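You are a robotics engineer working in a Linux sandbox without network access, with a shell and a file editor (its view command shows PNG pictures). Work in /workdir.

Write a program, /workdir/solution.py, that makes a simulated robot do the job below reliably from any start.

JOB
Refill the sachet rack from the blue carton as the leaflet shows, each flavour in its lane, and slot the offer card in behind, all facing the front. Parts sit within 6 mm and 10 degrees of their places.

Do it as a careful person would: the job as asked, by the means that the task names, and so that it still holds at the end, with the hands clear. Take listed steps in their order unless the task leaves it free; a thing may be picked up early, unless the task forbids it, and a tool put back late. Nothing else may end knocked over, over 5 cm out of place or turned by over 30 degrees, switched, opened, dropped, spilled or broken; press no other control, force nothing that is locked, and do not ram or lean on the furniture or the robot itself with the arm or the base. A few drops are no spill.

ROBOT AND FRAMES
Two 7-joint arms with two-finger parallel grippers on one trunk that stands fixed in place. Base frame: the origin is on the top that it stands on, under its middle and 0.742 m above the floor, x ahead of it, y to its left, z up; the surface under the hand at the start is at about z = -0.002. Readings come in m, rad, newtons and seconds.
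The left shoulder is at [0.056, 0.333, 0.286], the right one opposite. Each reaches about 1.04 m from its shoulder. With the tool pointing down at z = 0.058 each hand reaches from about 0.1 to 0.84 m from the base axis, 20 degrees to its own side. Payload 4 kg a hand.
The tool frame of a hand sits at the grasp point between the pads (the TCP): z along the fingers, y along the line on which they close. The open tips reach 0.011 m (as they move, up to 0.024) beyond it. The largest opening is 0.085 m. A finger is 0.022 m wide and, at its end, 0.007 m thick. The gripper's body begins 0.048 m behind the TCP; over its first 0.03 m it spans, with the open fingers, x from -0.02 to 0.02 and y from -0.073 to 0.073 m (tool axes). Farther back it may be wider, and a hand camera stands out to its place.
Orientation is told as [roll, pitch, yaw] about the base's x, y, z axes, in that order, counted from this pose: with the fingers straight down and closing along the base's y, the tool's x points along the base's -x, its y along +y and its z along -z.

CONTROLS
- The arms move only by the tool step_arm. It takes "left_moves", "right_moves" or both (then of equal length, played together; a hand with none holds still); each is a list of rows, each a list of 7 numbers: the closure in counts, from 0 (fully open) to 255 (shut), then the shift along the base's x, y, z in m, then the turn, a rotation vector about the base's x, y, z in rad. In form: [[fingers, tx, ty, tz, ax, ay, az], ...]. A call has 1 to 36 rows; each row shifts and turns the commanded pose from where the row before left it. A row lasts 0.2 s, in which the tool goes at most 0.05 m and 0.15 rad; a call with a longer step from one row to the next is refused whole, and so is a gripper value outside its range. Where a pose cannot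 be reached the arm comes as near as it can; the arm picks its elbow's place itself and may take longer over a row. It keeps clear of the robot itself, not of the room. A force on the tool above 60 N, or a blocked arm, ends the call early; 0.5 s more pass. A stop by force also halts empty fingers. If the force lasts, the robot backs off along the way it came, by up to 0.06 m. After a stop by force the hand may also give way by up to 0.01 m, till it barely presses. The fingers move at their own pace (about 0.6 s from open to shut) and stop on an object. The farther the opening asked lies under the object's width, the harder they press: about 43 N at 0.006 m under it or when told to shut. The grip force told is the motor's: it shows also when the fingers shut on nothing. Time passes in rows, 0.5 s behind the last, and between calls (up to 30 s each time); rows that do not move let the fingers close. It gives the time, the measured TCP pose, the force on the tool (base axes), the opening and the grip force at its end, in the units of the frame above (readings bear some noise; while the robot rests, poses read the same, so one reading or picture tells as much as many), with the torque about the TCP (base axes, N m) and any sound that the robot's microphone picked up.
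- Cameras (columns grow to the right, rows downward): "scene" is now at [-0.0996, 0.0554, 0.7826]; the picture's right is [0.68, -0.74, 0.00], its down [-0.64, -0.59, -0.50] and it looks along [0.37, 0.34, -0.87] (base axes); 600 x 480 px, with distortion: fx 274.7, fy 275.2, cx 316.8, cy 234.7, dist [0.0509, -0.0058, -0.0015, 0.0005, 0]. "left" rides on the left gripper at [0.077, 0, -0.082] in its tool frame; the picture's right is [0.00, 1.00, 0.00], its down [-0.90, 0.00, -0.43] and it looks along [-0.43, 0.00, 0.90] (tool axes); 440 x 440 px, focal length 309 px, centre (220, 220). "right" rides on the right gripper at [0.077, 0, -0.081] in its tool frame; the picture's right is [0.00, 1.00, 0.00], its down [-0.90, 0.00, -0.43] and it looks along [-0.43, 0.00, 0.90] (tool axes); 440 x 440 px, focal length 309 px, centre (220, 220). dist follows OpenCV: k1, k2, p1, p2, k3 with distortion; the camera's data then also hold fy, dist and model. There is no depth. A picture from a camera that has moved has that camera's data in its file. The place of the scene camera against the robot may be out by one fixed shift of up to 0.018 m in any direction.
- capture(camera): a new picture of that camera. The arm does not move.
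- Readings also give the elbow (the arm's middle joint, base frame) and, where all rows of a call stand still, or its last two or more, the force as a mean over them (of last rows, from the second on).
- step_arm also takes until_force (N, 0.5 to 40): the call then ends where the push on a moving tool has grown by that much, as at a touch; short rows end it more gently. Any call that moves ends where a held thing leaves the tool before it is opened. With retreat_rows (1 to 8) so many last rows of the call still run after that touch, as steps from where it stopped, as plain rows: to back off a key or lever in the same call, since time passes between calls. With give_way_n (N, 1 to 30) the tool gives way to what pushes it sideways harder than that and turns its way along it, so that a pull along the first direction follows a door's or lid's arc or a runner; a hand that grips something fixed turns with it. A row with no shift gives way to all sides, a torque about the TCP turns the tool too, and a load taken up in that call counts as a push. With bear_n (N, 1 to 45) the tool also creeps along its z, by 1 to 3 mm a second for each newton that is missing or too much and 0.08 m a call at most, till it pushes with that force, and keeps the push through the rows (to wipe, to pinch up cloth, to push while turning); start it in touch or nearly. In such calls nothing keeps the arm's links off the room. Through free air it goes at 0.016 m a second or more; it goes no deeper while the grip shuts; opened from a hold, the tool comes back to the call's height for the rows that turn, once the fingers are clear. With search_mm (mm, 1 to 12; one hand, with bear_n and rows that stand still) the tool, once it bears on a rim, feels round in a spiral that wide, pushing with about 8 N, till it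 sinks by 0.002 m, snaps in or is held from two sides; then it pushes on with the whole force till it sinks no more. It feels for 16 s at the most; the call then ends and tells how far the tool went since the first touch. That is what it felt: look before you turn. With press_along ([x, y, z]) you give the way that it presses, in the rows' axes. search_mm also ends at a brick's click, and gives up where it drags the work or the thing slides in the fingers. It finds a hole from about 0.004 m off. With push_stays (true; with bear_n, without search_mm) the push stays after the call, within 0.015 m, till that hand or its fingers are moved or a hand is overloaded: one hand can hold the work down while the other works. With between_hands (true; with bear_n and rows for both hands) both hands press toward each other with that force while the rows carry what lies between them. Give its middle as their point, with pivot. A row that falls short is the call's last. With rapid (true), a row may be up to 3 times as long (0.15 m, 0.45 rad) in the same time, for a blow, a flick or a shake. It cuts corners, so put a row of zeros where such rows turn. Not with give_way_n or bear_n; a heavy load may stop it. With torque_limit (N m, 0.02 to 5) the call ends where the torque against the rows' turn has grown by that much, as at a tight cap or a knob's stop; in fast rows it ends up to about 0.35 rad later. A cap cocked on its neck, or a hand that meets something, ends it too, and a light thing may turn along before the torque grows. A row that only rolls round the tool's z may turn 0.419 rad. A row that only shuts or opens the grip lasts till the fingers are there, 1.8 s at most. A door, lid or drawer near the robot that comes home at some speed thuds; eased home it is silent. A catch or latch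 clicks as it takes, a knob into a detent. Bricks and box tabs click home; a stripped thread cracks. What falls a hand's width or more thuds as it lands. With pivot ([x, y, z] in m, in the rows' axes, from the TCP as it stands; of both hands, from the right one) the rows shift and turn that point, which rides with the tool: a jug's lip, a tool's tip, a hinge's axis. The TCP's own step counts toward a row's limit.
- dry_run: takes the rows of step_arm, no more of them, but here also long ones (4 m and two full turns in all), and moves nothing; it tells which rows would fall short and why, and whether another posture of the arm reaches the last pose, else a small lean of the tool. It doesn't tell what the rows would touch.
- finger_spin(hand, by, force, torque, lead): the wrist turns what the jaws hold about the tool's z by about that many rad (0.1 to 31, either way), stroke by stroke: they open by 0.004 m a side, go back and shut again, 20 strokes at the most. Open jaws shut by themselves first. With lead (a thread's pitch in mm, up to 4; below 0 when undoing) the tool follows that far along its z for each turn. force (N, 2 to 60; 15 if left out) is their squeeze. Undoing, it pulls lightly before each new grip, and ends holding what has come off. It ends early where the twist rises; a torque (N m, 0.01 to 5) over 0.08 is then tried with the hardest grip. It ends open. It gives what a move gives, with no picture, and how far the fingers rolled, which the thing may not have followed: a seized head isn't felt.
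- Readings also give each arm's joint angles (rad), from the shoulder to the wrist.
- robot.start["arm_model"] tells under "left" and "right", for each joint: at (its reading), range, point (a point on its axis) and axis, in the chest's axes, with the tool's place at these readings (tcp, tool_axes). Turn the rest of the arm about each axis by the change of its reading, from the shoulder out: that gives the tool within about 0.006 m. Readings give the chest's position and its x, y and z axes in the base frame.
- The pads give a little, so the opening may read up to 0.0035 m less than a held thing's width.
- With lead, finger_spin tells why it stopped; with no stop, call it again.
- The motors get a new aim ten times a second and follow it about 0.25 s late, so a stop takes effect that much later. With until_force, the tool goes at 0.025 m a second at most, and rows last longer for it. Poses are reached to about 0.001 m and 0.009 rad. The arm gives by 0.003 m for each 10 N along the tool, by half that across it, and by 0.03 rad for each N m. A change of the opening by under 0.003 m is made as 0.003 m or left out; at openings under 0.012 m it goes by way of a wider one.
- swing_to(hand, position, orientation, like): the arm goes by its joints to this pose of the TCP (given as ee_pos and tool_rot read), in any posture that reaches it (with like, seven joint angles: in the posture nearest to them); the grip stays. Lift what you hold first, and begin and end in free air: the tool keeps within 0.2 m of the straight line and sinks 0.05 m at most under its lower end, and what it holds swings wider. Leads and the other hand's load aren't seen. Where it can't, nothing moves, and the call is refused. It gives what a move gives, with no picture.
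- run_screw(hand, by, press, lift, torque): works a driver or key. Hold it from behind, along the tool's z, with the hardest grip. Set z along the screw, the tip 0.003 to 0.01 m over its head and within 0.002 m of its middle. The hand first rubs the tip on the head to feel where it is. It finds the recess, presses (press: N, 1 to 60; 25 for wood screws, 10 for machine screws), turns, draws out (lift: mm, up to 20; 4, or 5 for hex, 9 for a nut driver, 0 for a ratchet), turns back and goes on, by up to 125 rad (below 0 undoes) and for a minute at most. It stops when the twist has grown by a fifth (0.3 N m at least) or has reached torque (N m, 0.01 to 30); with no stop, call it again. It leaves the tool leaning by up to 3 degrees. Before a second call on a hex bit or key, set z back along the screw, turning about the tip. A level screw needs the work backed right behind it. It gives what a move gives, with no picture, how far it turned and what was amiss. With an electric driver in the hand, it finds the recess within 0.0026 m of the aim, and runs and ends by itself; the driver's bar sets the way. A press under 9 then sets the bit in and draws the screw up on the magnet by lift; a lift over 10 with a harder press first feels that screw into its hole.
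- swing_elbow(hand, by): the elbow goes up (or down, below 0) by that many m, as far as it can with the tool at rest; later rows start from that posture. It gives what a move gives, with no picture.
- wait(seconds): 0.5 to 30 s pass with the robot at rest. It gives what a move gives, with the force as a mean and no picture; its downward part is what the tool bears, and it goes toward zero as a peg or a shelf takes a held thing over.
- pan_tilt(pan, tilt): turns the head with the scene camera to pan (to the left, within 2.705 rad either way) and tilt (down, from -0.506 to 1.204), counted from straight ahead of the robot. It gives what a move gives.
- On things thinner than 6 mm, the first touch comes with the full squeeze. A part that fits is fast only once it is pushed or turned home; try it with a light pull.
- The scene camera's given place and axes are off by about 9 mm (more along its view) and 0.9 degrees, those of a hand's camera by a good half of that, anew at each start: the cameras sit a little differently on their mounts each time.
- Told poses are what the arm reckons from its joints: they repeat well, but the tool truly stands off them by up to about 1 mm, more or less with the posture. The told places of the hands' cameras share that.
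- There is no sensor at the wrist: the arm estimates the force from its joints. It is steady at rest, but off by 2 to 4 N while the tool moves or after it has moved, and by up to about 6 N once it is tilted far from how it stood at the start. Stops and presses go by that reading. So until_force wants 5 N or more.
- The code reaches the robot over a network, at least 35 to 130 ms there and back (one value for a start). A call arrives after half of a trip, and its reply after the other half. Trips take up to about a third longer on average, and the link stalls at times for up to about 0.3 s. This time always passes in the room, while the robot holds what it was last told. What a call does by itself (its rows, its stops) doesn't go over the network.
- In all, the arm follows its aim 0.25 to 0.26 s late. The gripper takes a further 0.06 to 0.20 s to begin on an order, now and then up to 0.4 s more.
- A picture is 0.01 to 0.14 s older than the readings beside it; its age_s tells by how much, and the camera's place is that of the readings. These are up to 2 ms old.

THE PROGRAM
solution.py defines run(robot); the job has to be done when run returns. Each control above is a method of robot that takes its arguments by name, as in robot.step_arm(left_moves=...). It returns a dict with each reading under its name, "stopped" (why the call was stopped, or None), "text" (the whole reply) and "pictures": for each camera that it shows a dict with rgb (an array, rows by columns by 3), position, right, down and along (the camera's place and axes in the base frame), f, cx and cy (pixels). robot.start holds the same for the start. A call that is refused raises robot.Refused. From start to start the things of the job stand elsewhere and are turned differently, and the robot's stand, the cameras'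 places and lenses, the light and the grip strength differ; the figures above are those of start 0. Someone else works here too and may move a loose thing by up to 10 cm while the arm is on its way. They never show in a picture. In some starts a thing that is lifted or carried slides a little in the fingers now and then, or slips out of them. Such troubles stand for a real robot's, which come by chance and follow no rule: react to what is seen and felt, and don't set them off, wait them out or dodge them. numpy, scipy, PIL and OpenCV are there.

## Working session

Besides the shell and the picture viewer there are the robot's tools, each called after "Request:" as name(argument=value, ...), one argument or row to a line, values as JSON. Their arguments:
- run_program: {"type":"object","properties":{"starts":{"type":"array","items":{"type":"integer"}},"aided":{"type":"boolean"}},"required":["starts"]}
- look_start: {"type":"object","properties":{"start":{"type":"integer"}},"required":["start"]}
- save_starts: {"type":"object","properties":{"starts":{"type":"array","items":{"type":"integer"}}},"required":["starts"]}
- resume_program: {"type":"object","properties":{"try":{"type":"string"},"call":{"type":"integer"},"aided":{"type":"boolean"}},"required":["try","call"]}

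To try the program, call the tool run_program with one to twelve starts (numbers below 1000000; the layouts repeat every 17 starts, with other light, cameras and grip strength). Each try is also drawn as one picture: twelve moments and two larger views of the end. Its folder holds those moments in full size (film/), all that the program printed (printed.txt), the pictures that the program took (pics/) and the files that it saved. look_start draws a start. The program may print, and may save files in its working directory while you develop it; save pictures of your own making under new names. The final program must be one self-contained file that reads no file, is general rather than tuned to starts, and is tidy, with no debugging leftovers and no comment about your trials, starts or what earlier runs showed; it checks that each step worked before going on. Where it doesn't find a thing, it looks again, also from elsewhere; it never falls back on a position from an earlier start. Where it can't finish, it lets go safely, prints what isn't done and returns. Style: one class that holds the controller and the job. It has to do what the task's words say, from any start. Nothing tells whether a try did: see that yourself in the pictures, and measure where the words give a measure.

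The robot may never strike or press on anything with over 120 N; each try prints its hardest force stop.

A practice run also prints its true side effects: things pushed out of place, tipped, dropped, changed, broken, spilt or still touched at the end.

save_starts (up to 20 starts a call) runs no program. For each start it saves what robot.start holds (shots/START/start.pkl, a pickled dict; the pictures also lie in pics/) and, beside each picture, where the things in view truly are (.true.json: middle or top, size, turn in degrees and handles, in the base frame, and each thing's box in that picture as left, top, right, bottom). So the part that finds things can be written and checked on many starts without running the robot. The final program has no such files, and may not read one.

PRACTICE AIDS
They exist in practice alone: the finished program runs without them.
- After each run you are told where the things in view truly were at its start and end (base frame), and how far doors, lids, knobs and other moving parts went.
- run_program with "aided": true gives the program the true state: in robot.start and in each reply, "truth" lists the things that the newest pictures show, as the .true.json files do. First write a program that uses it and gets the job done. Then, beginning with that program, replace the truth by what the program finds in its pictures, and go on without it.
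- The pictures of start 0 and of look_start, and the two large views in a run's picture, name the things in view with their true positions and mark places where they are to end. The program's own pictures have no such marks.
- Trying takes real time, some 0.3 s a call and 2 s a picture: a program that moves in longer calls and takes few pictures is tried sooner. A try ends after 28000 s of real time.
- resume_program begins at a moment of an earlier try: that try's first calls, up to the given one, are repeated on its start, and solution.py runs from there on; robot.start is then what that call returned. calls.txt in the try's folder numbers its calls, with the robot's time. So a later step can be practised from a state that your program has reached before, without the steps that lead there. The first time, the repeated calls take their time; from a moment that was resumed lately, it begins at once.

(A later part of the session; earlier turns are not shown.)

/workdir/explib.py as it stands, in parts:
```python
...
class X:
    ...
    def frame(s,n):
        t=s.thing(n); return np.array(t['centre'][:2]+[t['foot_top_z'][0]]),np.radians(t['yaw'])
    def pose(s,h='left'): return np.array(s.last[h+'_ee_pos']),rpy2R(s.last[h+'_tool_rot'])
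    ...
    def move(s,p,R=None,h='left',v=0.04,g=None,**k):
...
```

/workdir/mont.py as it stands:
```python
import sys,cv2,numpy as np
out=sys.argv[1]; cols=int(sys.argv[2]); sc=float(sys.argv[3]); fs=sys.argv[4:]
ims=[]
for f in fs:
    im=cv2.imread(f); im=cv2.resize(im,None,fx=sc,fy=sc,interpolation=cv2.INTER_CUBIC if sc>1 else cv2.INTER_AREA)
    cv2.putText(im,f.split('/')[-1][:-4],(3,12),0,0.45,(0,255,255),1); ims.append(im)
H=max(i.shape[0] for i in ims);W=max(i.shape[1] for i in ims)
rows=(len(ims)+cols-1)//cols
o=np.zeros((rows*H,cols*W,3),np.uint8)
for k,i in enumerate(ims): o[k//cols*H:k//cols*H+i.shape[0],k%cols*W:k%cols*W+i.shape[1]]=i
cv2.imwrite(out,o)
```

View /workdir/v/a.png

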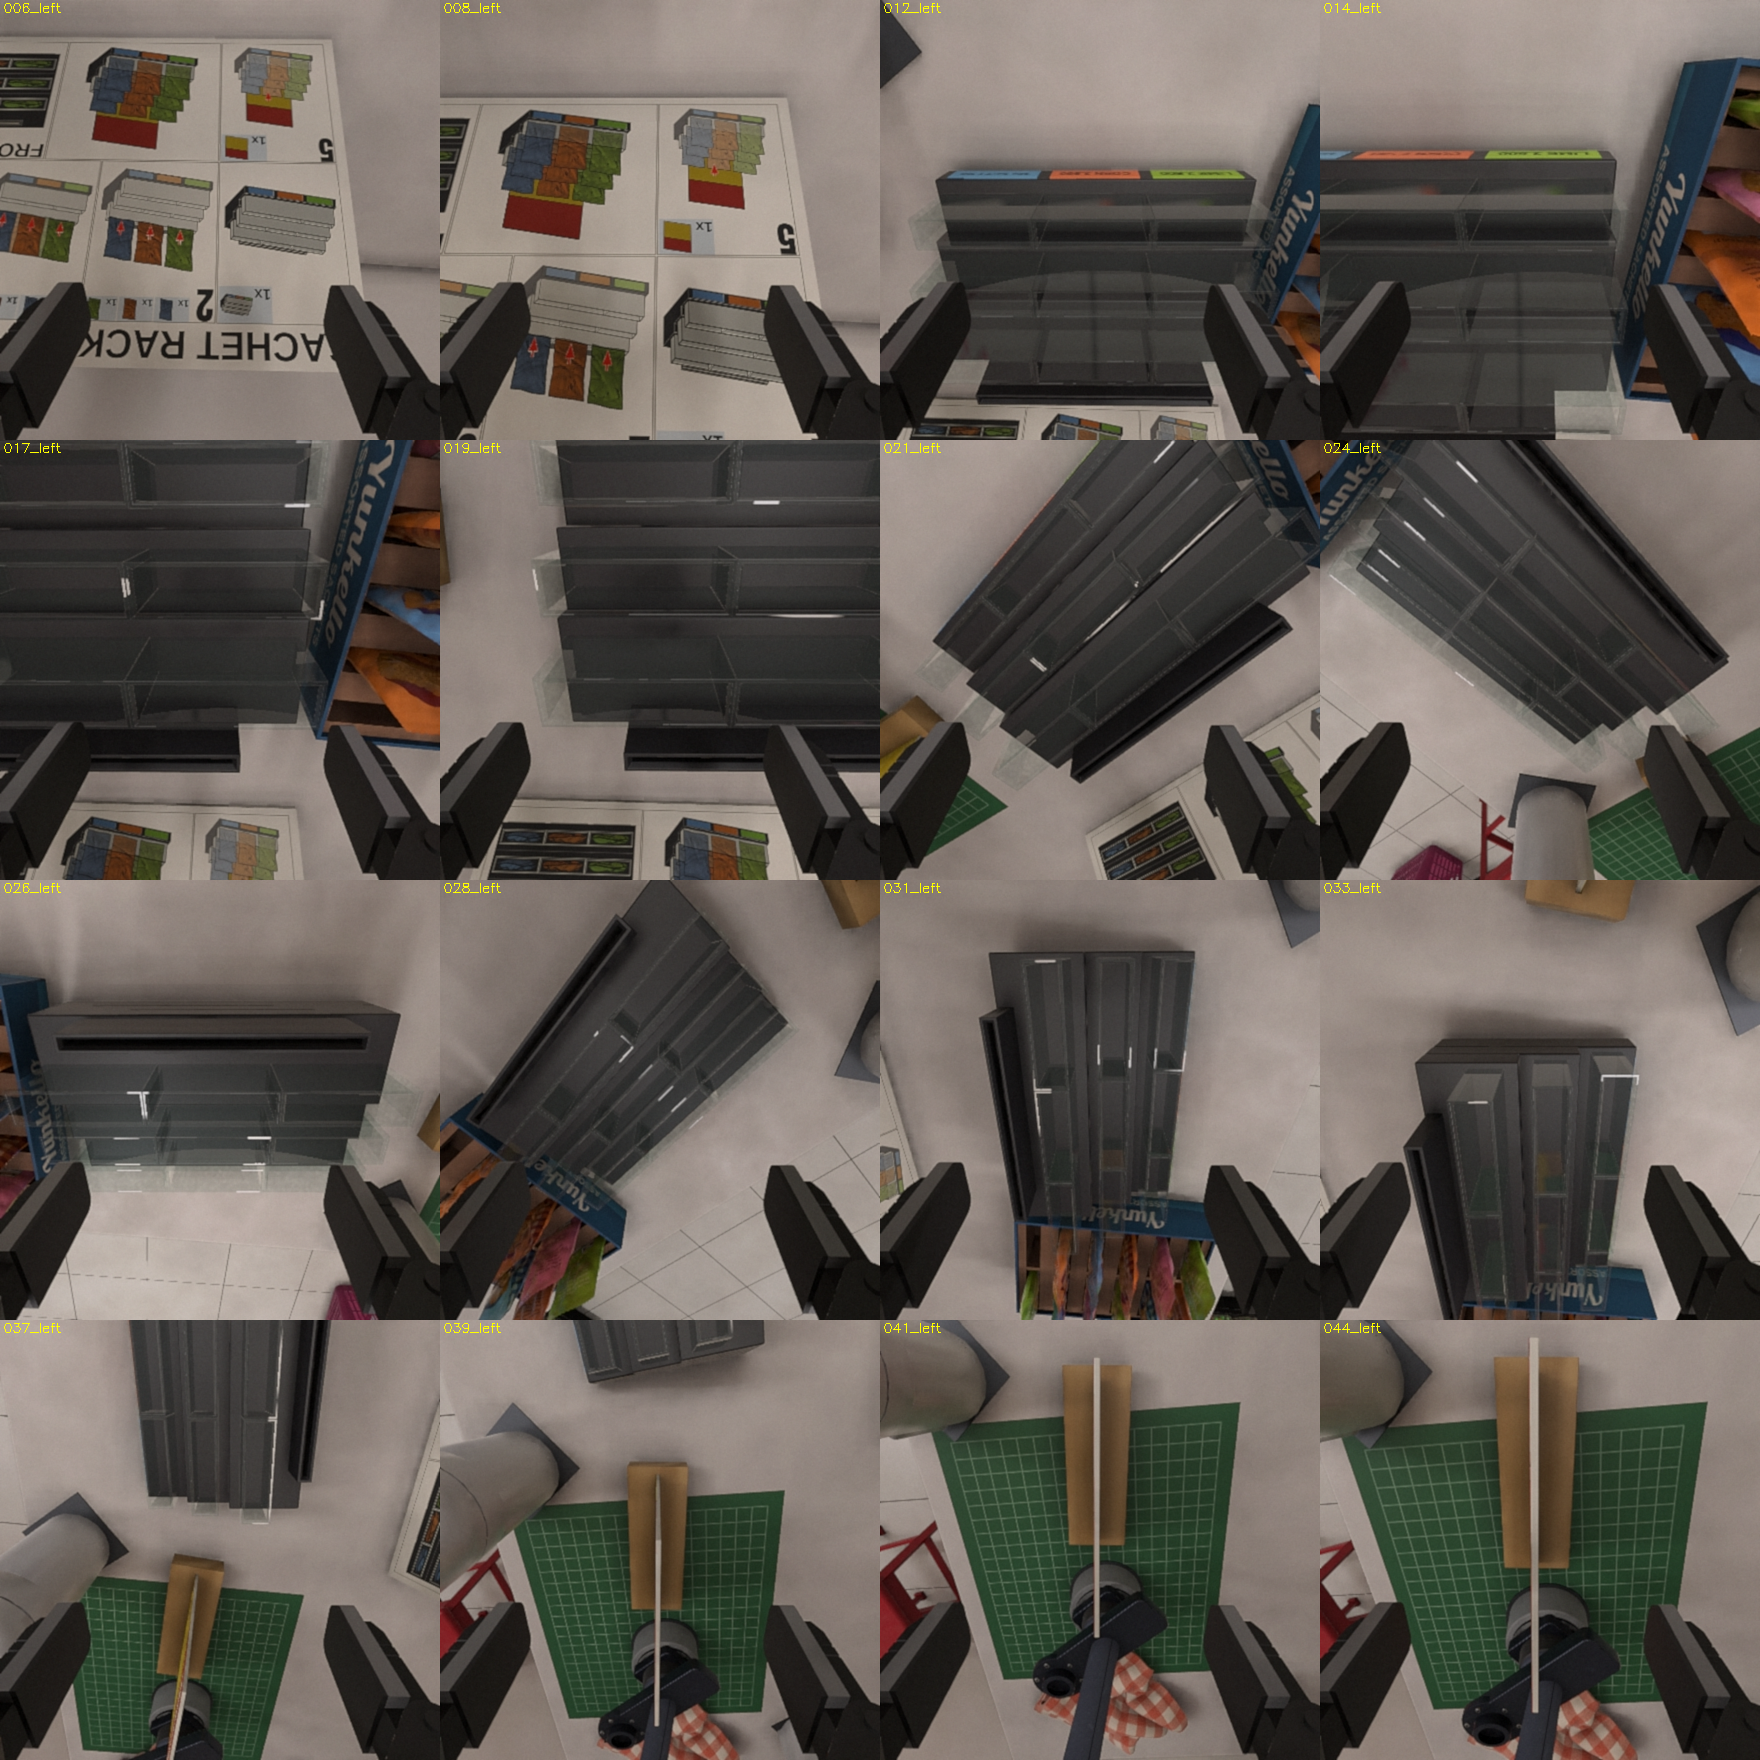

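```bash
cd /workdir && cat > geo.py <<'E'
import json,cv2,numpy as np
from scipy.spatial.transform import Rotation as Rot
from scipy.optimize import least_squares
from scipy.ndimage import map_coordinates
def rz(a): return Rot.from_euler('z',a).as_matrix()
def load(f):
    d=json.load(open(f+'.json')); d['im']=cv2.imread(f+'.png'); d['R']=np.c_[d['right'],d['down'],d['along']]; d['p']=np.array(d['position']);d['n']=f; return d
def cam(d,c): return d['p']+d['R']@c[:3], d['R']@Rot.from_rotvec(c[3:6]).as_matrix()
def proj(d,c,P):
    p,R=cam(d,c); q=(P-p)@R; u=q[:,:2]/q[:,2:]
    if len(c)>6: u=u*(1+c[6]+c[7]*(u**2).sum(1,keepdims=True))
    return u*d['f']+[d['cx']-.5,d['cy']-.5]
def tri(obs,c):
    A=np.zeros((3,3));b=np.zeros(3)
    for d,uv in obs:
        p,R=cam(d,c); r=R@[(uv[0]-219.5)/d['f'],(uv[1]-219.5)/d['f'],1]; r/=np.linalg.norm(r); M=np.eye(3)-np.outer(r,r); A+=M;b+=M@p
    return np.linalg.solve(A,b)
if __name__=='__main__':
    a=load('runs/002_start0/pics/015_left');b=load('runs/002_start0/pics/032_left');e=load('runs/003_start0/pics/031_left')
    c=np.zeros(6)
    for o in [[(a,(84,108.5)),(b,(155,284)),(e,(315,72))],[(a,(350.5,107)),(b,(130,50))],[(a,(85,161)),(b,(191,293)),(e,(260,73))],[(a,(86,212.5)),(b,(229,305)),(e,(203,73))],[(a,(96.5,268.5)),(b,(293,305)),(e,(109,73))],[(a,(120,285)),(b,(291,305)),(e,(117,138))],[(a,(120,293.5)),(b,(300,305)),(e,(100,138))],[(a,(314.5,293.5)),(b,(325,101))]]:
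        print(np.round(rz(np.radians(123))@(tri(o,c)-[.339,.402,-.002]),4))
E
python3 geo.py
```

```text
[ 0.1375 -0.0844  0.0277]
[-0.1355 -0.0858  0.0264]
[ 0.1374 -0.0344  0.0471]
[0.1369 0.0129 0.0704]
[0.1387 0.0874 0.0673]
[0.097  0.0721 0.1159]
[0.0975 0.0823 0.1163]
[-0.0958  0.0795  0.1163]
```

```bash
cd /workdir && cat > fitgeo.py <<'E'
from geo import *
import sys
def box_edges(lo,hi,which='tv'):
    x0,y0,z0=lo;x1,y1,z1=hi;c=[(x0,y0),(x1,y0),(x1,y1),(x0,y1)];E=[]
    for i in range(4):
        a,b=c[i],c[(i+1)%4]
        if 't' in which:E.append([a+(z1,),b+(z1,)])
        if 'b' in which:E.append([a+(z0,),b+(z0,)])
        if 'v' in which:E.append([a+(z0,),a+(z1,)])
    return E
def hidden(o,P,boxes):
    h=np.zeros(len(P),bool);D=o-P
    for lo,hi in boxes:
        lo=np.array(lo)+3e-4;hi=np.array(hi)-3e-4
        t1=(lo-P)/D;t2=(hi-P)/D
        a=np.minimum(t1,t2).max(1);b=np.maximum(t1,t2).min(1)
        h|=(a<b)&(b>0)&(a<1)
    return h
def rack(g):
    z1,z2,z3,y2,y3,sx,s0,s1,sz,hx,hy=g
    B=[((-hx,-hy,0),(hx,hy,z1)),((-hx,y2,z1),(hx,hy,z2)),((-hx,y3,z2),(hx,hy,z3)),((-sx,s0,z3),(sx,s1,sz))]
    return np.array(sum([box_edges(*b) for b in B],[])),B
def carton(g):
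    hx,hy,h,w=g
    B=[((-hx,-hy,0),(hx,hy,h))]
    O=[((sx*.043-.04,y-.009,0),(sx*.043+.04,y+.009,.128)) for sx in(-1,1) for y in np.arange(-.1,.11,.04)]
    return np.array(box_edges(*B[0])+box_edges((-hx+w,-hy+w,0),(hx-w,hy-w,h),'t')),B+O
def samples(E,n=25):
    t=np.linspace(.06,.94,n)[None,:,None]
    return (E[:,:1]*(1-t)+E[:,1:]*t).reshape(-1,3),np.repeat(E[:,1]-E[:,0],n,0)
def W(pose,P): return P@rz(pose[3]).T+pose[:3]
def match(d,c,pose,model,rng):
    E,B=model;P,T=samples(E)
    o=rz(pose[3]).T@(cam(d,c)[0]-pose[:3])
    u=proj(d,c,W(pose,P));t=proj(d,c,W(pose,P+1e-3*T))-u;t/=np.linalg.norm(t,axis=1,keepdims=True);n=np.c_[-t[:,1],t[:,0]]
    ok=~hidden(o,P,B)&(u>8).all(1)&(u<432).all(1)&~((u[:,1]>275)&(abs(u[:,0]-212)>105))
    ok&=(np.linalg.norm(T,axis=1)>.03)|(np.arange(len(P))%4==0)
    s=np.arange(-rng-1,rng+1.01,.5)
    q=u[:,None]+s[None,:,None]*n[:,None]
    im=cv2.GaussianBlur(d['im'].astype(np.float32),(0,0),.6)
    v=np.mean([cv2.remap(im,(q+k*t[:,None]).astype(np.float32),None,cv2.INTER_CUBIC) for k in(-2,-1,0,1,2)],0)
    g=np.linalg.norm(v[:,2:]-v[:,:-2],axis=2);s=s[1:-1]
    k=g.argmax(1);ok&=(k>0)&(k<len(s)-1);k=np.clip(k,1,len(s)-2);i=np.arange(len(k))
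    a,b,e=g[i,k-1],g[i,k],g[i,k+1];off=s[k]+.5*.5*(a-e)/(a-2*b+e-1e-9)
    ok&=b>22
    return np.where(ok)[0],(u+off[:,None]*n)[ok],n[ok]
V=[load('runs/002_start0/pics/%03d_left'%i) for i in(5,7,10,12,15,32,34,37)]+[load('runs/003_start0/pics/%03d_left'%i) for i in(12,14,17,19,21,24,26,28,31,33,37)]
def un(x): return x[:8],[(x[8:12],rack(x[16:27])),(x[12:16],carton(x[27:31]))]
if __name__=='__main__':
    x=np.r_[np.zeros(8),.339,.402,-.002,np.radians(-123),.468,.621,-.002,np.radians(-129),.025,.046,.067,-.035,.012,.096,.069,.079,.12,.135,.0835,.09,.122,.062,.003]
    x0=x.copy();sg=np.r_[[.005]*3,[.01]*3,.01,.02,.002,.002,.0001,.02,.002,.002,.0001,.02,[.005]*9,.001,.001,.001,.001,.001,.002]
    for rng in(10,8,5,3,3,2,2):
        c,Ms=un(x);M=[[match(d,c,p,m,rng) for p,m in Ms] for d in V]
        def res(x):
            c,Ms=un(x);r=[(x-x0)/sg];Ps=[W(p,samples(m[0])[0]) for p,m in Ms]
            for d,mm in zip(V,M):
                for P,(i,u,n) in zip(Ps,mm): r.append(((proj(d,c,P[i])-u)*n).sum(1))
            return np.concatenate(r)
        s=least_squares(res,x,loss='soft_l1' if rng>3 else 'cauchy',f_scale=rng/4,x_scale=sg,max_nfev=15);x=s.x
        print(rng,len(s.fun),np.median(abs(s.fun)))
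    np.set_printoptions(suppress=True,precision=4,linewidth=150)
    print(x[:8],x[8:12],x[12:16],np.degrees(x[[11,15]]),x[16:27],x[27:],sep='\n');np.save('x.npy',x)
    c,Ms=un(x)
    for d,mm in zip(V,M):
        r=[((proj(d,c,W(p,samples(m[0])[0][i]))-u)*n).sum(1) for (p,m),(i,u,n) in zip(Ms,mm)];n=np.vstack([m[2] for m in mm]);r=np.concatenate(r);k=abs(r)<1.2
        print(d['n'],len(r),np.median(abs(r)).round(2),np.linalg.lstsq(n[k],r[k],rcond=None)[0])
E
time python3 fitgeo.py
```

```text
10 3650 0.9848605652705583
8 3720 0.6882985496121052
5 3496 0.39035238804964545
3 3367 0.2837564397661424
3 3327 0.28296471706214377
2 3232 0.25782260822048786
2 3220 0.25632410674358075
[ 0.006  -0.0014  0.0111  0.0005 -0.0096 -0.0089 -0.004  -0.0031]
[ 0.3388  0.4019 -0.002  -2.1383]
[ 0.4683  0.6212 -0.002  -2.2458]
[-122.5169 -128.677 ]
[ 0.0253  0.0458  0.0658 -0.0347  0.0111  0.0948  0.0705  0.0801  0.1121  0.1348  0.0833]
[ 0.0897  0.1217  0.0581 -0.0002]
runs/002_start0/pics/005_left 280 0.31 [0.0631 0.0034]
runs/002_start0/pics/007_left 113 0.26 [-0.2711 -0.2323]
runs/002_start0/pics/010_left 107 0.31 [0.4076 0.3069]
runs/002_start0/pics/012_left 55 0.08 [ 0.0282 -0.0588]
runs/002_start0/pics/015_left 316 0.17 [ 0.0809 -0.1311]
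runs/002_start0/pics/032_left 224 0.24 [-0.1136 -0.2151]
runs/002_start0/pics/034_left 248 0.71 [-0.6693  0.3312]
runs/002_start0/pics/037_left 95 0.53 [ 0.1418 -0.7871]
runs/003_start0/pics/012_left 113 0.47 [0.3896 0.2851]
runs/003_start0/pics/014_left 142 0.18 [-0.097  -0.1256]
runs/003_start0/pics/017_left 121 0.28 [ 0.2818 -0.0032]
runs/003_start0/pics/019_left 117 0.17 [-0.0731 -0.3573]
runs/003_start0/pics/021_left 201 0.29 [-0.1202  0.2801]
runs/003_start0/pics/024_left 143 0.2 [0.2193 0.0091]
runs/003_start0/pics/026_left 181 0.19 [0.236 0.052]
runs/003_start0/pics/028_left 199 0.26 [-0.2846  0.0186]
runs/003_start0/pics/031_left 261 0.15 [ 0.0545 -0.0056]
runs/003_start0/pics/033_left 156 0.38 [-0.1178 -0.5632]
runs/003_start0/pics/037_left 117 0.2 [ 0.0706 -0.136 ]
real	0m3.321s
user	0m5.253s
sys	0m0.283s
```

```bash
cd /workdir && sed -i 's/\.001,\.001,\.001,\.001,\.001,\.002\]/.001,.001,.001,.001,.00002,.00002]/; s/r=\[(x-x0)\/sg\]/r=[np.tile((x-x0)\/sg\/10,100)]/; s/+box_edges((-hx+w,-hy+w,0),(hx-w,hy-w,h),.t.)//' fitgeo.py && python3 fitgeo.py | head -12 && cat > ortho.py <<'E'
from fitgeo import *
x=np.load('x.npy');c=x[:8];pose=x[8:12]
xs=np.arange(-.15,.15,.00035);ys=np.arange(-.095,.095,.00035)
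X,Y=np.meshgrid(xs,ys);out=[]
for z in(.032,.052,.072,.082,.102,.122):
    P=W(pose,np.c_[X.ravel(),Y.ravel(),np.full(X.size,z)]);acc=0;n=0
    for d in V[4:]:
        u=proj(d,c,P).reshape(*X.shape,2).astype(np.float32)
        g=np.log(cv2.cvtColor(d['im'],cv2.COLOR_BGR2GRAY).astype(np.float32)+10)
        g=np.clip(g-cv2.GaussianBlur(g,(0,0),2.5),-.1,.1)
        acc=acc+cv2.remap(g,u,None,cv2.INTER_LINEAR);n=n+cv2.remap(g*0+1,u,None,cv2.INTER_LINEAR)
    im=cv2.cvtColor(np.clip(128+acc/np.maximum(n,1)*2500,0,255).astype(np.uint8),cv2.COLOR_GRAY2BGR)
    for y in range(-9,10): 
        r=int(round((y*.01+.095)/.00035));cv2.line(im,(0,r),(25,r),(0,0,255));cv2.putText(im,str(y*10),(0,r-2),0,.35,(0,255,255))
    for y in range(-14,15): 
        r=int(round((y*.01+.15)/.00035));cv2.line(im,(r,0),(r,20),(0,0,255));cv2.putText(im,str(y),(r+1,10),0,.35,(0,255,255))
    cv2.putText(im,str(z),(400,30),0,.6,(0,255,0));out.append(im)
cv2.imwrite('v/a.png',np.hstack([np.vstack(out[:3]),np.vstack(out[3:])]))
E
python3 ortho.py
```

```text
10 6482 0.13074735112937846
8 6581 0.12009874529700452
5 6372 0.0871065497126967
3 6232 0.08064042922212486
3 6214 0.07675183156425514
2 6139 0.07737816655626867
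2 6135 0.07722264339901946
[ 0.006   0.0003  0.0073  0.0006 -0.0095 -0.0088 -0.0037 -0.0031]
[ 0.3388  0.4019 -0.002  -2.1384]
[ 0.4683  0.6212 -0.002  -2.2457]
[-122.5211 -128.6697]
[ 0.0293  0.0498  0.0699 -0.0347  0.0111  0.0948  0.0706  0.0801  0.1161  0.1348  0.0833]
```

View /workdir/v/a.png

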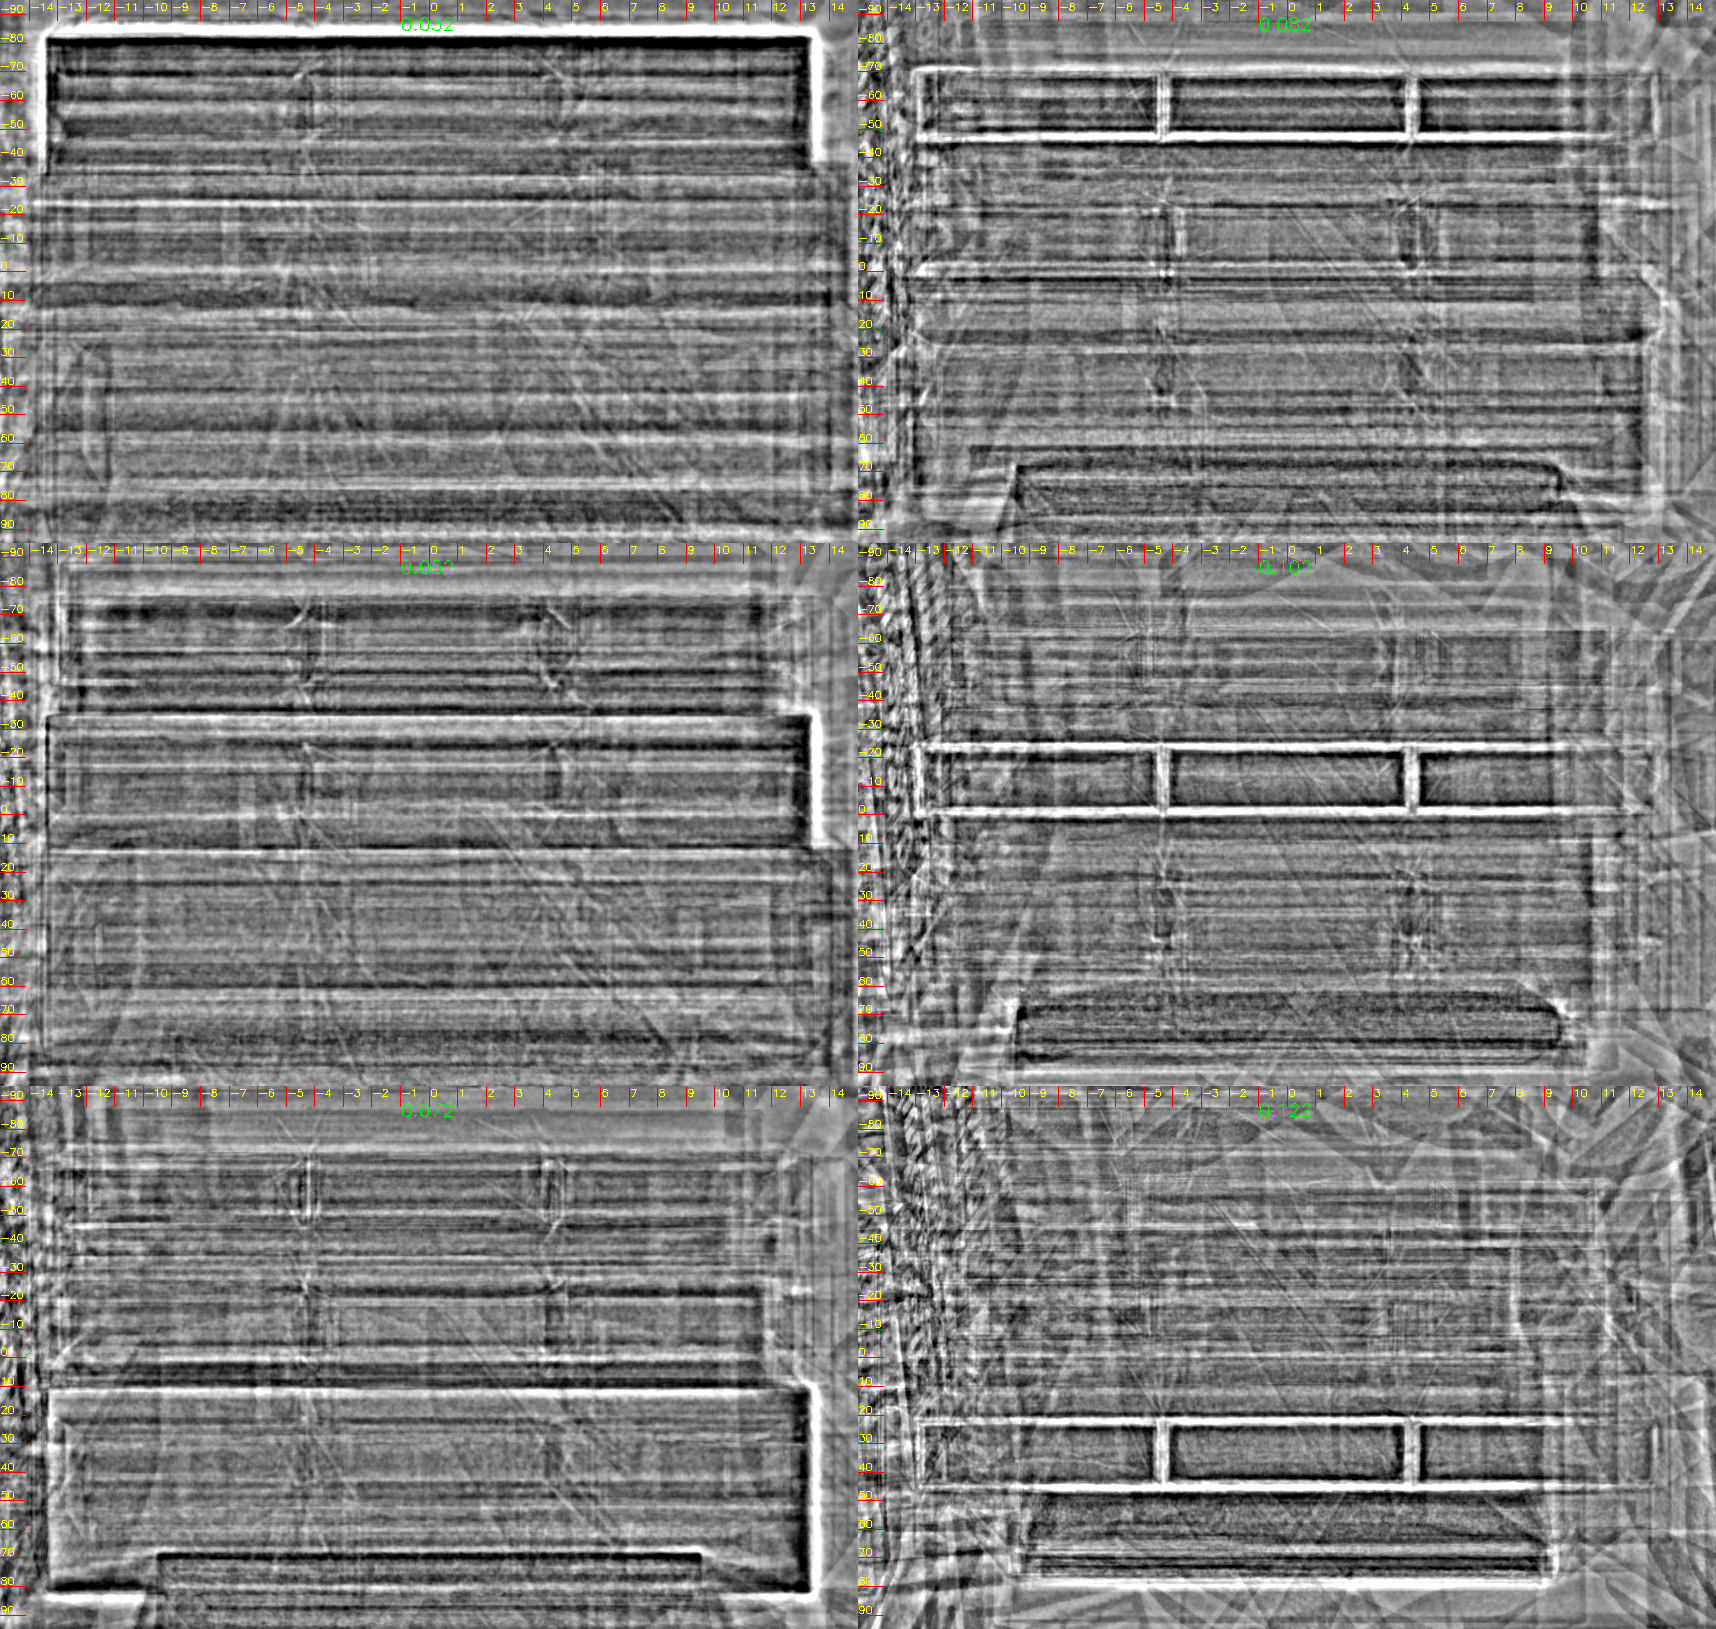

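```bash
cd /workdir && cat > prof.py <<'E'
from fitgeo import *
np.set_printoptions(suppress=True,precision=1,linewidth=220)
x=np.load('x.npy');c=x[:8];pose=x[8:12]
def pr(xs,ys,z,ax,VV=V[4:]):
    X,Y=np.meshgrid(xs,ys);P=W(pose,np.c_[X.ravel(),Y.ravel(),np.full(X.size,z)]);acc=0;n=0
    for d in VV:
        u=proj(d,c,P).reshape(*X.shape,2).astype(np.float32)
        g=np.minimum(cv2.cvtColor(d['im'],cv2.COLOR_BGR2GRAY).astype(np.float32),110)
        acc=acc+cv2.remap(g,u,None,cv2.INTER_LINEAR);n=n+cv2.remap(g*0+1,u,None,cv2.INTER_LINEAR)
    return (acc.sum(ax)/n.sum(ax)).round().astype(int)
ys=np.arange(.064,.085,.001);print(ys*1e3)
for z in(.112,.114,.116,.118): print(z,pr(np.arange(-.08,.08,.001),ys,z,1))
for i in (4,5,6,7,14,16,17): print(V[i]['n'],pr(np.arange(-.08,.08,.001),ys,.116,1,[V[i]]))
xs=np.arange(.088,.099,.001);print(xs*1e3)
for s in(1,-1):print(pr(s*xs,np.arange(.073,.076,.0005),.116,0))
for y,z in((-.0577,.082),(-.0117,.102),(.0343,.122)):
    for s in(1,-1):print(y,s,pr(np.arange(-.11,.11,.001),y+s*np.arange(.008,.016,.0005),z,1))
for s in(1,-1):print(pr(s*np.arange(.038,.0495,.0005),np.arange(-.018,-.005,.001),.102,0))
E
python3 prof.py; P=runs/003_start0/pics; ls $P | tail -12 | tr '\n' ' '; python3 mont.py v/a.png 3 1 $(ls $P/*left.png | tail -3) $(ls $P/*scene.png | tail -2)
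```

```text
[64. 65. 66. 67. 68. 69. 70. 71. 72. 73. 74. 75. 76. 77. 78. 79. 80. 81. 82. 83. 84. 85.]
0.112 [30 29 28 27 28 34 38 36 32 24 16 14 16 23 31 40 46 57 72 85 91 95]
0.114 [28 27 27 27 30 41 46 38 26 14 11 13 22 30 36 46 52 72 91 98 99 98]
0.116 [28 28 28 29 40 54 46 25 13 12 16 23 29 31 41 54 77 98 99 98 98 98]
0.118 [29 30 32 38 48 47 31 19 15 18 23 28 32 40 56 80 96 99 98 98 98 98]
runs/002_start0/pics/015_left [ 25  25  25  29  39  48  47  30  13  12  20  31  39  41  43  59  87 110 110 110 110 110]
runs/002_start0/pics/032_left [ 22  23  23  24  38  58  53  31  13   7   8  13  22  27  36  53  81 108 110 110 110 110]
runs/002_start0/pics/034_left [32 30 30 30 31 43 45 38 20 18 20 24 31 33 35 42 52 80 81 80 78 78]
runs/002_start0/pics/037_left [ 21  21  22  22  41  57  46  14   2   4   7  23  31  33  49  53  86 110 110 110 110 110]
runs/003_start0/pics/026_left [65 64 63 63 62 64 58 23 15 12  8  4  2 11 36 62 62 55 59 60 61 60]
runs/003_start0/pics/031_left [ 21  21  21  22  36  53  46  23   7   6   8  15  24  27  38  52  80 109 110 110 110 110]
runs/003_start0/pics/033_left [ 27  27  27  28  40  52  46  25  10  12  16  26  32  34  43  52  91 110 109 100  95  94]
[88. 89. 90. 91. 92. 93. 94. 95. 96. 97. 98. 99.]
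[17 20 22 24 27 42 58 74 82 85 91 93]
[23 24 26 25 26 44 58 77 81 83 83 85]
-0.0577 1 [60 63 68 73 75 74 72 68 63 59 55 54 53 54 54 55]
-0.0577 -1 [71 72 73 75 78 81 84 87 90 93 95 96 96 96 96 96]
-0.0117 1 [53 55 60 64 65 66 66 64 60 57 53 51 50 50 50 50]
-0.0117 -1 [53 53 53 54 56 59 62 64 66 68 67 63 60 58 58 58]
0.0343 1 [52 55 57 60 64 66 65 63 59 54 49 47 45 44 43 43]
0.0343 -1 [52 52 52 52 54 56 60 62 63 64 63 60 55 53 53 53]
[50 50 49 49 50 52 55 59 62 64 64 64 64 64 63 61 57 52 49 47 47 47 47 47]
[51 50 50 50 51 52 54 59 62 63 63 63 63 63 62 58 56 55 53 52 51 52 52 52]
045_scene.json 045_scene.png 049_left.json 049_left.png 054_left.json 054_left.png 056_left.json 056_left.png 058_scene.json 058_scene.png 060_right.json 060_right.png 
```

View /workdir/v/a.png

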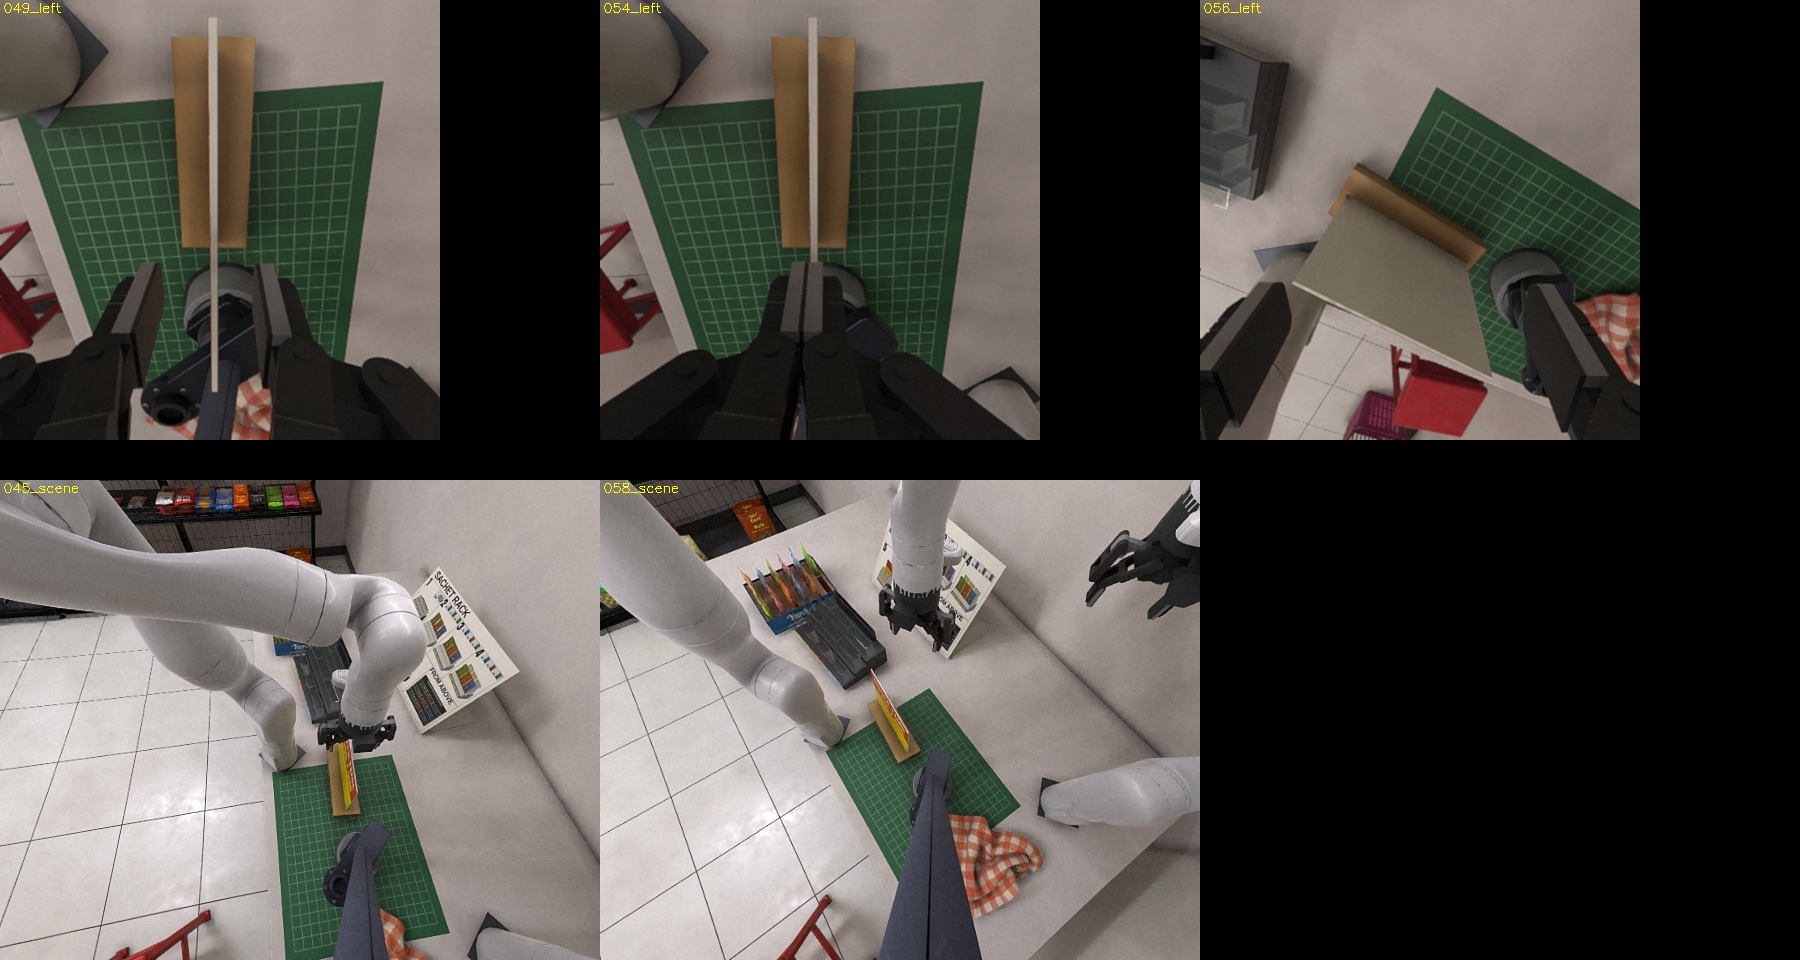

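```bash
cd /workdir && cat >> explib.py <<'E'
def wrap(a): return (a+np.pi)%(2*np.pi)-np.pi
class Y(X):
    def __init__(s,robot):
        super().__init__(robot); s.sync()
    def sync(s):
        s.p=np.array(s.last['left_ee_pos']); y=s.last['left_tool_rot'][2]
        n=s.az(s.p)-np.pi-s.last['left_joint angles'][6]; s.yaw=n+wrap(y-n)
    def az(s,p): return np.arctan2(p[1]-.33,p[0]-.06)
    def go(s,p,yaw=None,g=None,v=.04,tag='go',**k):
        p=np.array(p,float)
        if g is not None: s.grip['left']=g
        if yaw is None: yaw=s.yaw
        yaw=s.yaw+wrap(yaw-s.yaw); q=s.az(p)-yaw-np.pi
        if abs(q)>3.25: yaw+=np.sign(q)*2*np.pi
        d=p-s.p;n=int(max(1,np.ceil(np.linalg.norm(d)/v),np.ceil(abs(yaw-s.yaw)/.14)))
        s.last=s.r.step_arm(left_moves=[[s.grip['left'],*map(float,d/n),0,0,float((yaw-s.yaw)/n)]]*n,**k)
        s.p,s.yaw=p,yaw; l=s.last
        print(tag,l['time'],'err',np.round((l['left_ee_pos']-p)*1e3,1),l['left_tool_rot'][:2],round(wrap(l['left_tool_rot'][2]-yaw),3),'F',l['left_force'],'w',l['left_gripper_width'],l['left_grasp_force'],'q',l['left_joint angles'][2],l['left_joint angles'][6],l['stopped'] or '',[ (k,v) for k,v in l.items() if not k.startswith(('left','right','chest','head','t','pic','stopped'))] or '')
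        if l['stopped']: s.sync()
        return l
    def cap(s,c='left'):
        r=s.r.capture(camera=c); s.T=r['truth']; return r
    def near(s,p,T=None):
        T=[t for t in (T or s.T) if t['name'].endswith(('sachet','offer card'))]
        if not T: return None
        t=min(T,key=lambda t:np.linalg.norm(np.array(t['centre'])-p))
        print('    ',t['name'],np.round(rz(-s.yaw)@(t['centre']-np.array(p))*1e3,1),round(np.degrees(wrap(np.radians(t['yaw'])-s.yaw)),1),'tilt',t['tilt'],t['size']); return t
E
cat > e3.py <<'E'
def run(robot):
    x=Y(robot)
    K,ka=x.frame('sachet rack'); C,ca=x.frame('blue refill carton'); H,ha=x.frame('offer card')
    x.move([0.25,-0.12,0.42],h='right')
    x.go(x.p*[1,1,0]+[0,0,.34])
    up=lambda z:np.array([0,0,z])
    for (sx,sy),depth,(lx,ly,lz) in [((.043,-.1),.04,(-.087,.034,.072)),((-.043,-.02),.03,(-.087,-.012,.052)),((.043,.06),.018,(0,.034,.072))]:
        S=C+rz(ca)@[sx,sy,.127-depth+.024]
        x.go(S+up(.1),ca,g=160); x.cap()
        x.go(S,v=.015); x.cap(); x.near(S)
        for g in range(190,256,10):
            l=x.go(S,g=g,tag=f'g{g}')
            if l['left_grasp_force']>12: break
        x.cap(); x.near(S)
        x.go(S+up(.07),v=.015); x.near(x.p,x.last['truth']); x.cap(); x.near(x.p)
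        x.go(S+up(.21))
        D=K+rz(ka)@[lx,ly,lz+.123-depth+.024]
        x.go(D*[1,1,0]+up(x.p[2]),ka)
        x.go(D+up(.06)); x.cap(); x.near(x.p)
        x.go(D-up(.004),v=.01,until_force=6); x.cap(); x.near(x.p)
        x.go(x.p,g=180); x.cap(); x.near(D)
        x.go(D+up(.08),v=.015); x.cap(); x.near(D)
        x.go(D*[1,1,0]+up(.3))
E
cat explib.py e3.py > solution.py
```

```text
(no output)
```

Request:
run_program(
  starts=[0],
  aided=true,
)

```text
start 0: the program ran to its end; ended at 73 s after 71 calls; force stops 0; side effects: none; picture: runs/004_start0/film.png
truly, at the start (base frame, m): sachet rack middle [0.339, 0.402, 0.059], turned -123.0 degrees; corn cracker sachet middle [0.417, 0.717, 0.063], turned -129.0 degrees; lime biscuit sachet middle [0.363, 0.65, 0.063], turned -129.0 degrees; sea salt cracker sachet middle [0.448, 0.692, 0.063], turned 51.0 degrees; lime biscuit sachet middle [0.48, 0.667, 0.063], turned -129.0 degrees; corn cracker sachet middle [0.426, 0.6, 0.063], turned 51.0 degrees; sea salt cracker sachet middle [0.457, 0.575, 0.063], turned -129.0 degrees; sea salt cracker sachet middle [0.542, 0.617, 0.063], turned -129.0 degrees; corn cracker sachet middle [0.488, 0.55, 0.063], turned -129.0 degrees; lime biscuit sachet middle [0.573, 0.592, 0.063], turned 51.0 degrees; offer card middle [0.124, 0.149, 0.104], turned -133.0 degrees; plum cracker sachet middle [0.395, 0.625, 0.063], turned -129.0 degrees; sachet rack leaflet middle [0.596, 0.181, 0.13], turned -124.0 degrees; blue refill carton middle [0.468, 0.621, 0.029], turned -129.0 degrees; plum cracker sachet middle [0.511, 0.642, 0.063], turned -129.0 degrees; card holder middle [0.123, 0.15, 0.013], turned -133.0 degrees
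truly, at the end (base frame, m): sachet rack middle [0.339, 0.402, 0.059], turned -123.0 degrees; corn cracker sachet middle [0.417, 0.717, 0.063], turned -129.0 degrees; lime biscuit sachet middle [0.414, 0.457, 0.129], turned -123.0 degrees; sea salt cracker sachet middle [0.448, 0.692, 0.063], turned 51.0 degrees; lime biscuit sachet middle [0.377, 0.482, 0.109], turned -123.0 degrees; corn cracker sachet middle [0.426, 0.6, 0.063], turned 51.0 degrees; sea salt cracker sachet middle [0.457, 0.575, 0.063], turned -129.0 degrees; sea salt cracker sachet middle [0.542, 0.617, 0.063], turned -129.0 degrees; corn cracker sachet middle [0.368, 0.383, 0.129], turned -123.0 degrees; lime biscuit sachet middle [0.573, 0.592, 0.063], turned 51.0 degrees; offer card middle [0.124, 0.149, 0.104], turned -133.0 degrees; plum cracker sachet middle [0.395, 0.625, 0.063], turned -129.0 degrees; sachet rack leaflet middle [0.596, 0.181, 0.13], turned -124.0 degrees; blue refill carton middle [0.468, 0.621, 0.029], turned -129.0 degrees; plum cracker sachet middle [0.511, 0.642, 0.063], turned -129.0 degrees; card holder middle [0.123, 0.15, 0.013], turned -133.0 degrees
[-0.1  0.1  0.6] [0.0, 0.001] -0.002 F [1.1, 1.7, -0.8] w 0.0257 0.1 q -0.173 -0.583  
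     lime biscuit sachet [ -0.8   0.3 -58. ] 0.0 tilt 0 [0.076, 0.017, 0.123]
go 49.2 err [-0.7  0.1  1.2] [-0.002, 0.001] -0.002 F [2.1, 1.1, -0.9] w 0.0257 0.1 q -0.166 -0.569  
go 50.8 err [0.  0.7 0.2] [-0.005, 0.0] -0.002 F [3.3, 0.3, 0.1] w 0.0317 0.1 q -0.18 -0.49  
go 52.8 err [ 0.1  0.5 -0.1] [-0.005, 0.0] -0.002 F [1.9, 1.3, 0.9] w 0.0317 0.1 q -0.152 -0.51  
     corn cracker sachet [ -0.4   0.2 -68. ] 0.0 tilt 0 [0.076, 0.017, 0.123]
g190 53.8 err [0.  0.7 0.1] [-0.003, 0.002] -0.002 F [2.0, 1.1, 0.9] w 0.0216 0.0 q -0.152 -0.51  
g200 55.0 err [0.  0.7 0. ] [-0.003, 0.002] -0.002 F [2.0, 1.3, 1.0] w 0.0185 0.0 q -0.152 -0.51  
g210 56.3 err [-0.3  0.6  0.2] [-0.003, 0.002] -0.002 F [1.0, 0.5, -0.3] w 0.0144 0.0 q -0.152 -0.51  
g220 57.6 err [-0.3  0.6  0.1] [-0.003, 0.002] -0.002 F [1.2, 0.3, -0.4] w 0.0115 0.1 q -0.152 -0.51  
g230 58.8 err [-0.4  0.6  0. ] [-0.005, 0.002] -0.002 F [1.1, 0.5, -0.3] w 0.0091 3.6 q -0.15 -0.511  
g240 59.8 err [-0.4  0.5  0.8] [-0.005, 0.002] -0.002 F [1.5, 1.3, -0.4] w 0.0077 20.0 q -0.15 -0.51  
     corn cracker sachet [ -0.4   0.2 -67. ] 0.0 tilt 1 [0.076, 0.017, 0.123]
go 61.4 err [-0.2  0.5  1.6] [-0.003, 0.002] -0.002 F [3.5, 0.3, -1.3] w 0.0077 20.1 q -0.154 -0.489  
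     corn cracker sachet [ -0.4   0.2 -66. ] 0.0 tilt 1 [0.076, 0.017, 0.123]
     corn cracker sachet [ -0.4   0.2 -66. ] 0.0 tilt 1 [0.076, 0.017, 0.123]
go 63.0 err [-0.4  0.1  1. ] [-0.003, 0.002] -0.002 F [0.6, 2.3, -2.4] w 0.0077 19.4 q -0.178 -0.471  
go 64.9 err [-0.7  0.2  0.7] [-0.005, 0.002] -0.0 F [1.8, -0.2, -1.6] w 0.0077 19.8 q -0.251 -0.826  
go 66.1 err [-0.1  0.8  0.6] [-0.005, 0.0] -0.0 F [-0.1, -1.0, -1.6] w 0.0077 19.6 q -0.248 -0.848  
     corn cracker sachet [ -0.7   0.1 -67. ] 0.0 tilt 1 [0.076, 0.017, 0.123]
go 69.2 err [-0.2  0.4  1.9] [-0.005, 0.0] -0.0 F [2.4, -0.5, 2.3] w 0.0077 19.6 q -0.243 -0.883  
     corn cracker sachet [ -0.7   0.1 -66. ] 0.0 tilt 1 [0.076, 0.017, 0.123]
go 70.4 err [-0.3  0.4  1. ] [-0.005, 0.002] 0.002 F [2.6, 0.9, 0.6] w 0.0247 0.2 q -0.243 -0.885  
     corn cracker sachet [ -0.4   1.5 -70. ] 0.0 tilt 0 [0.076, 0.017, 0.123]
go 72.3 err [0.3 0.6 0.9] [-0.004, 0.002] 0.002 F [3.2, 0.3, -1.4] w 0.0247 0.1 q -0.23 -0.841  
     corn cracker sachet [  0.1   0.7 -70. ] 0.0 tilt 0 [0.076, 0.017, 0.123]
go 73.1 err [-0.5 -0.2  1. ] [-0.004, 0.002] 0.002 F [3.5, -0.9, -1.3] w 0.0247 0.0 q -0.227 -0.834
```

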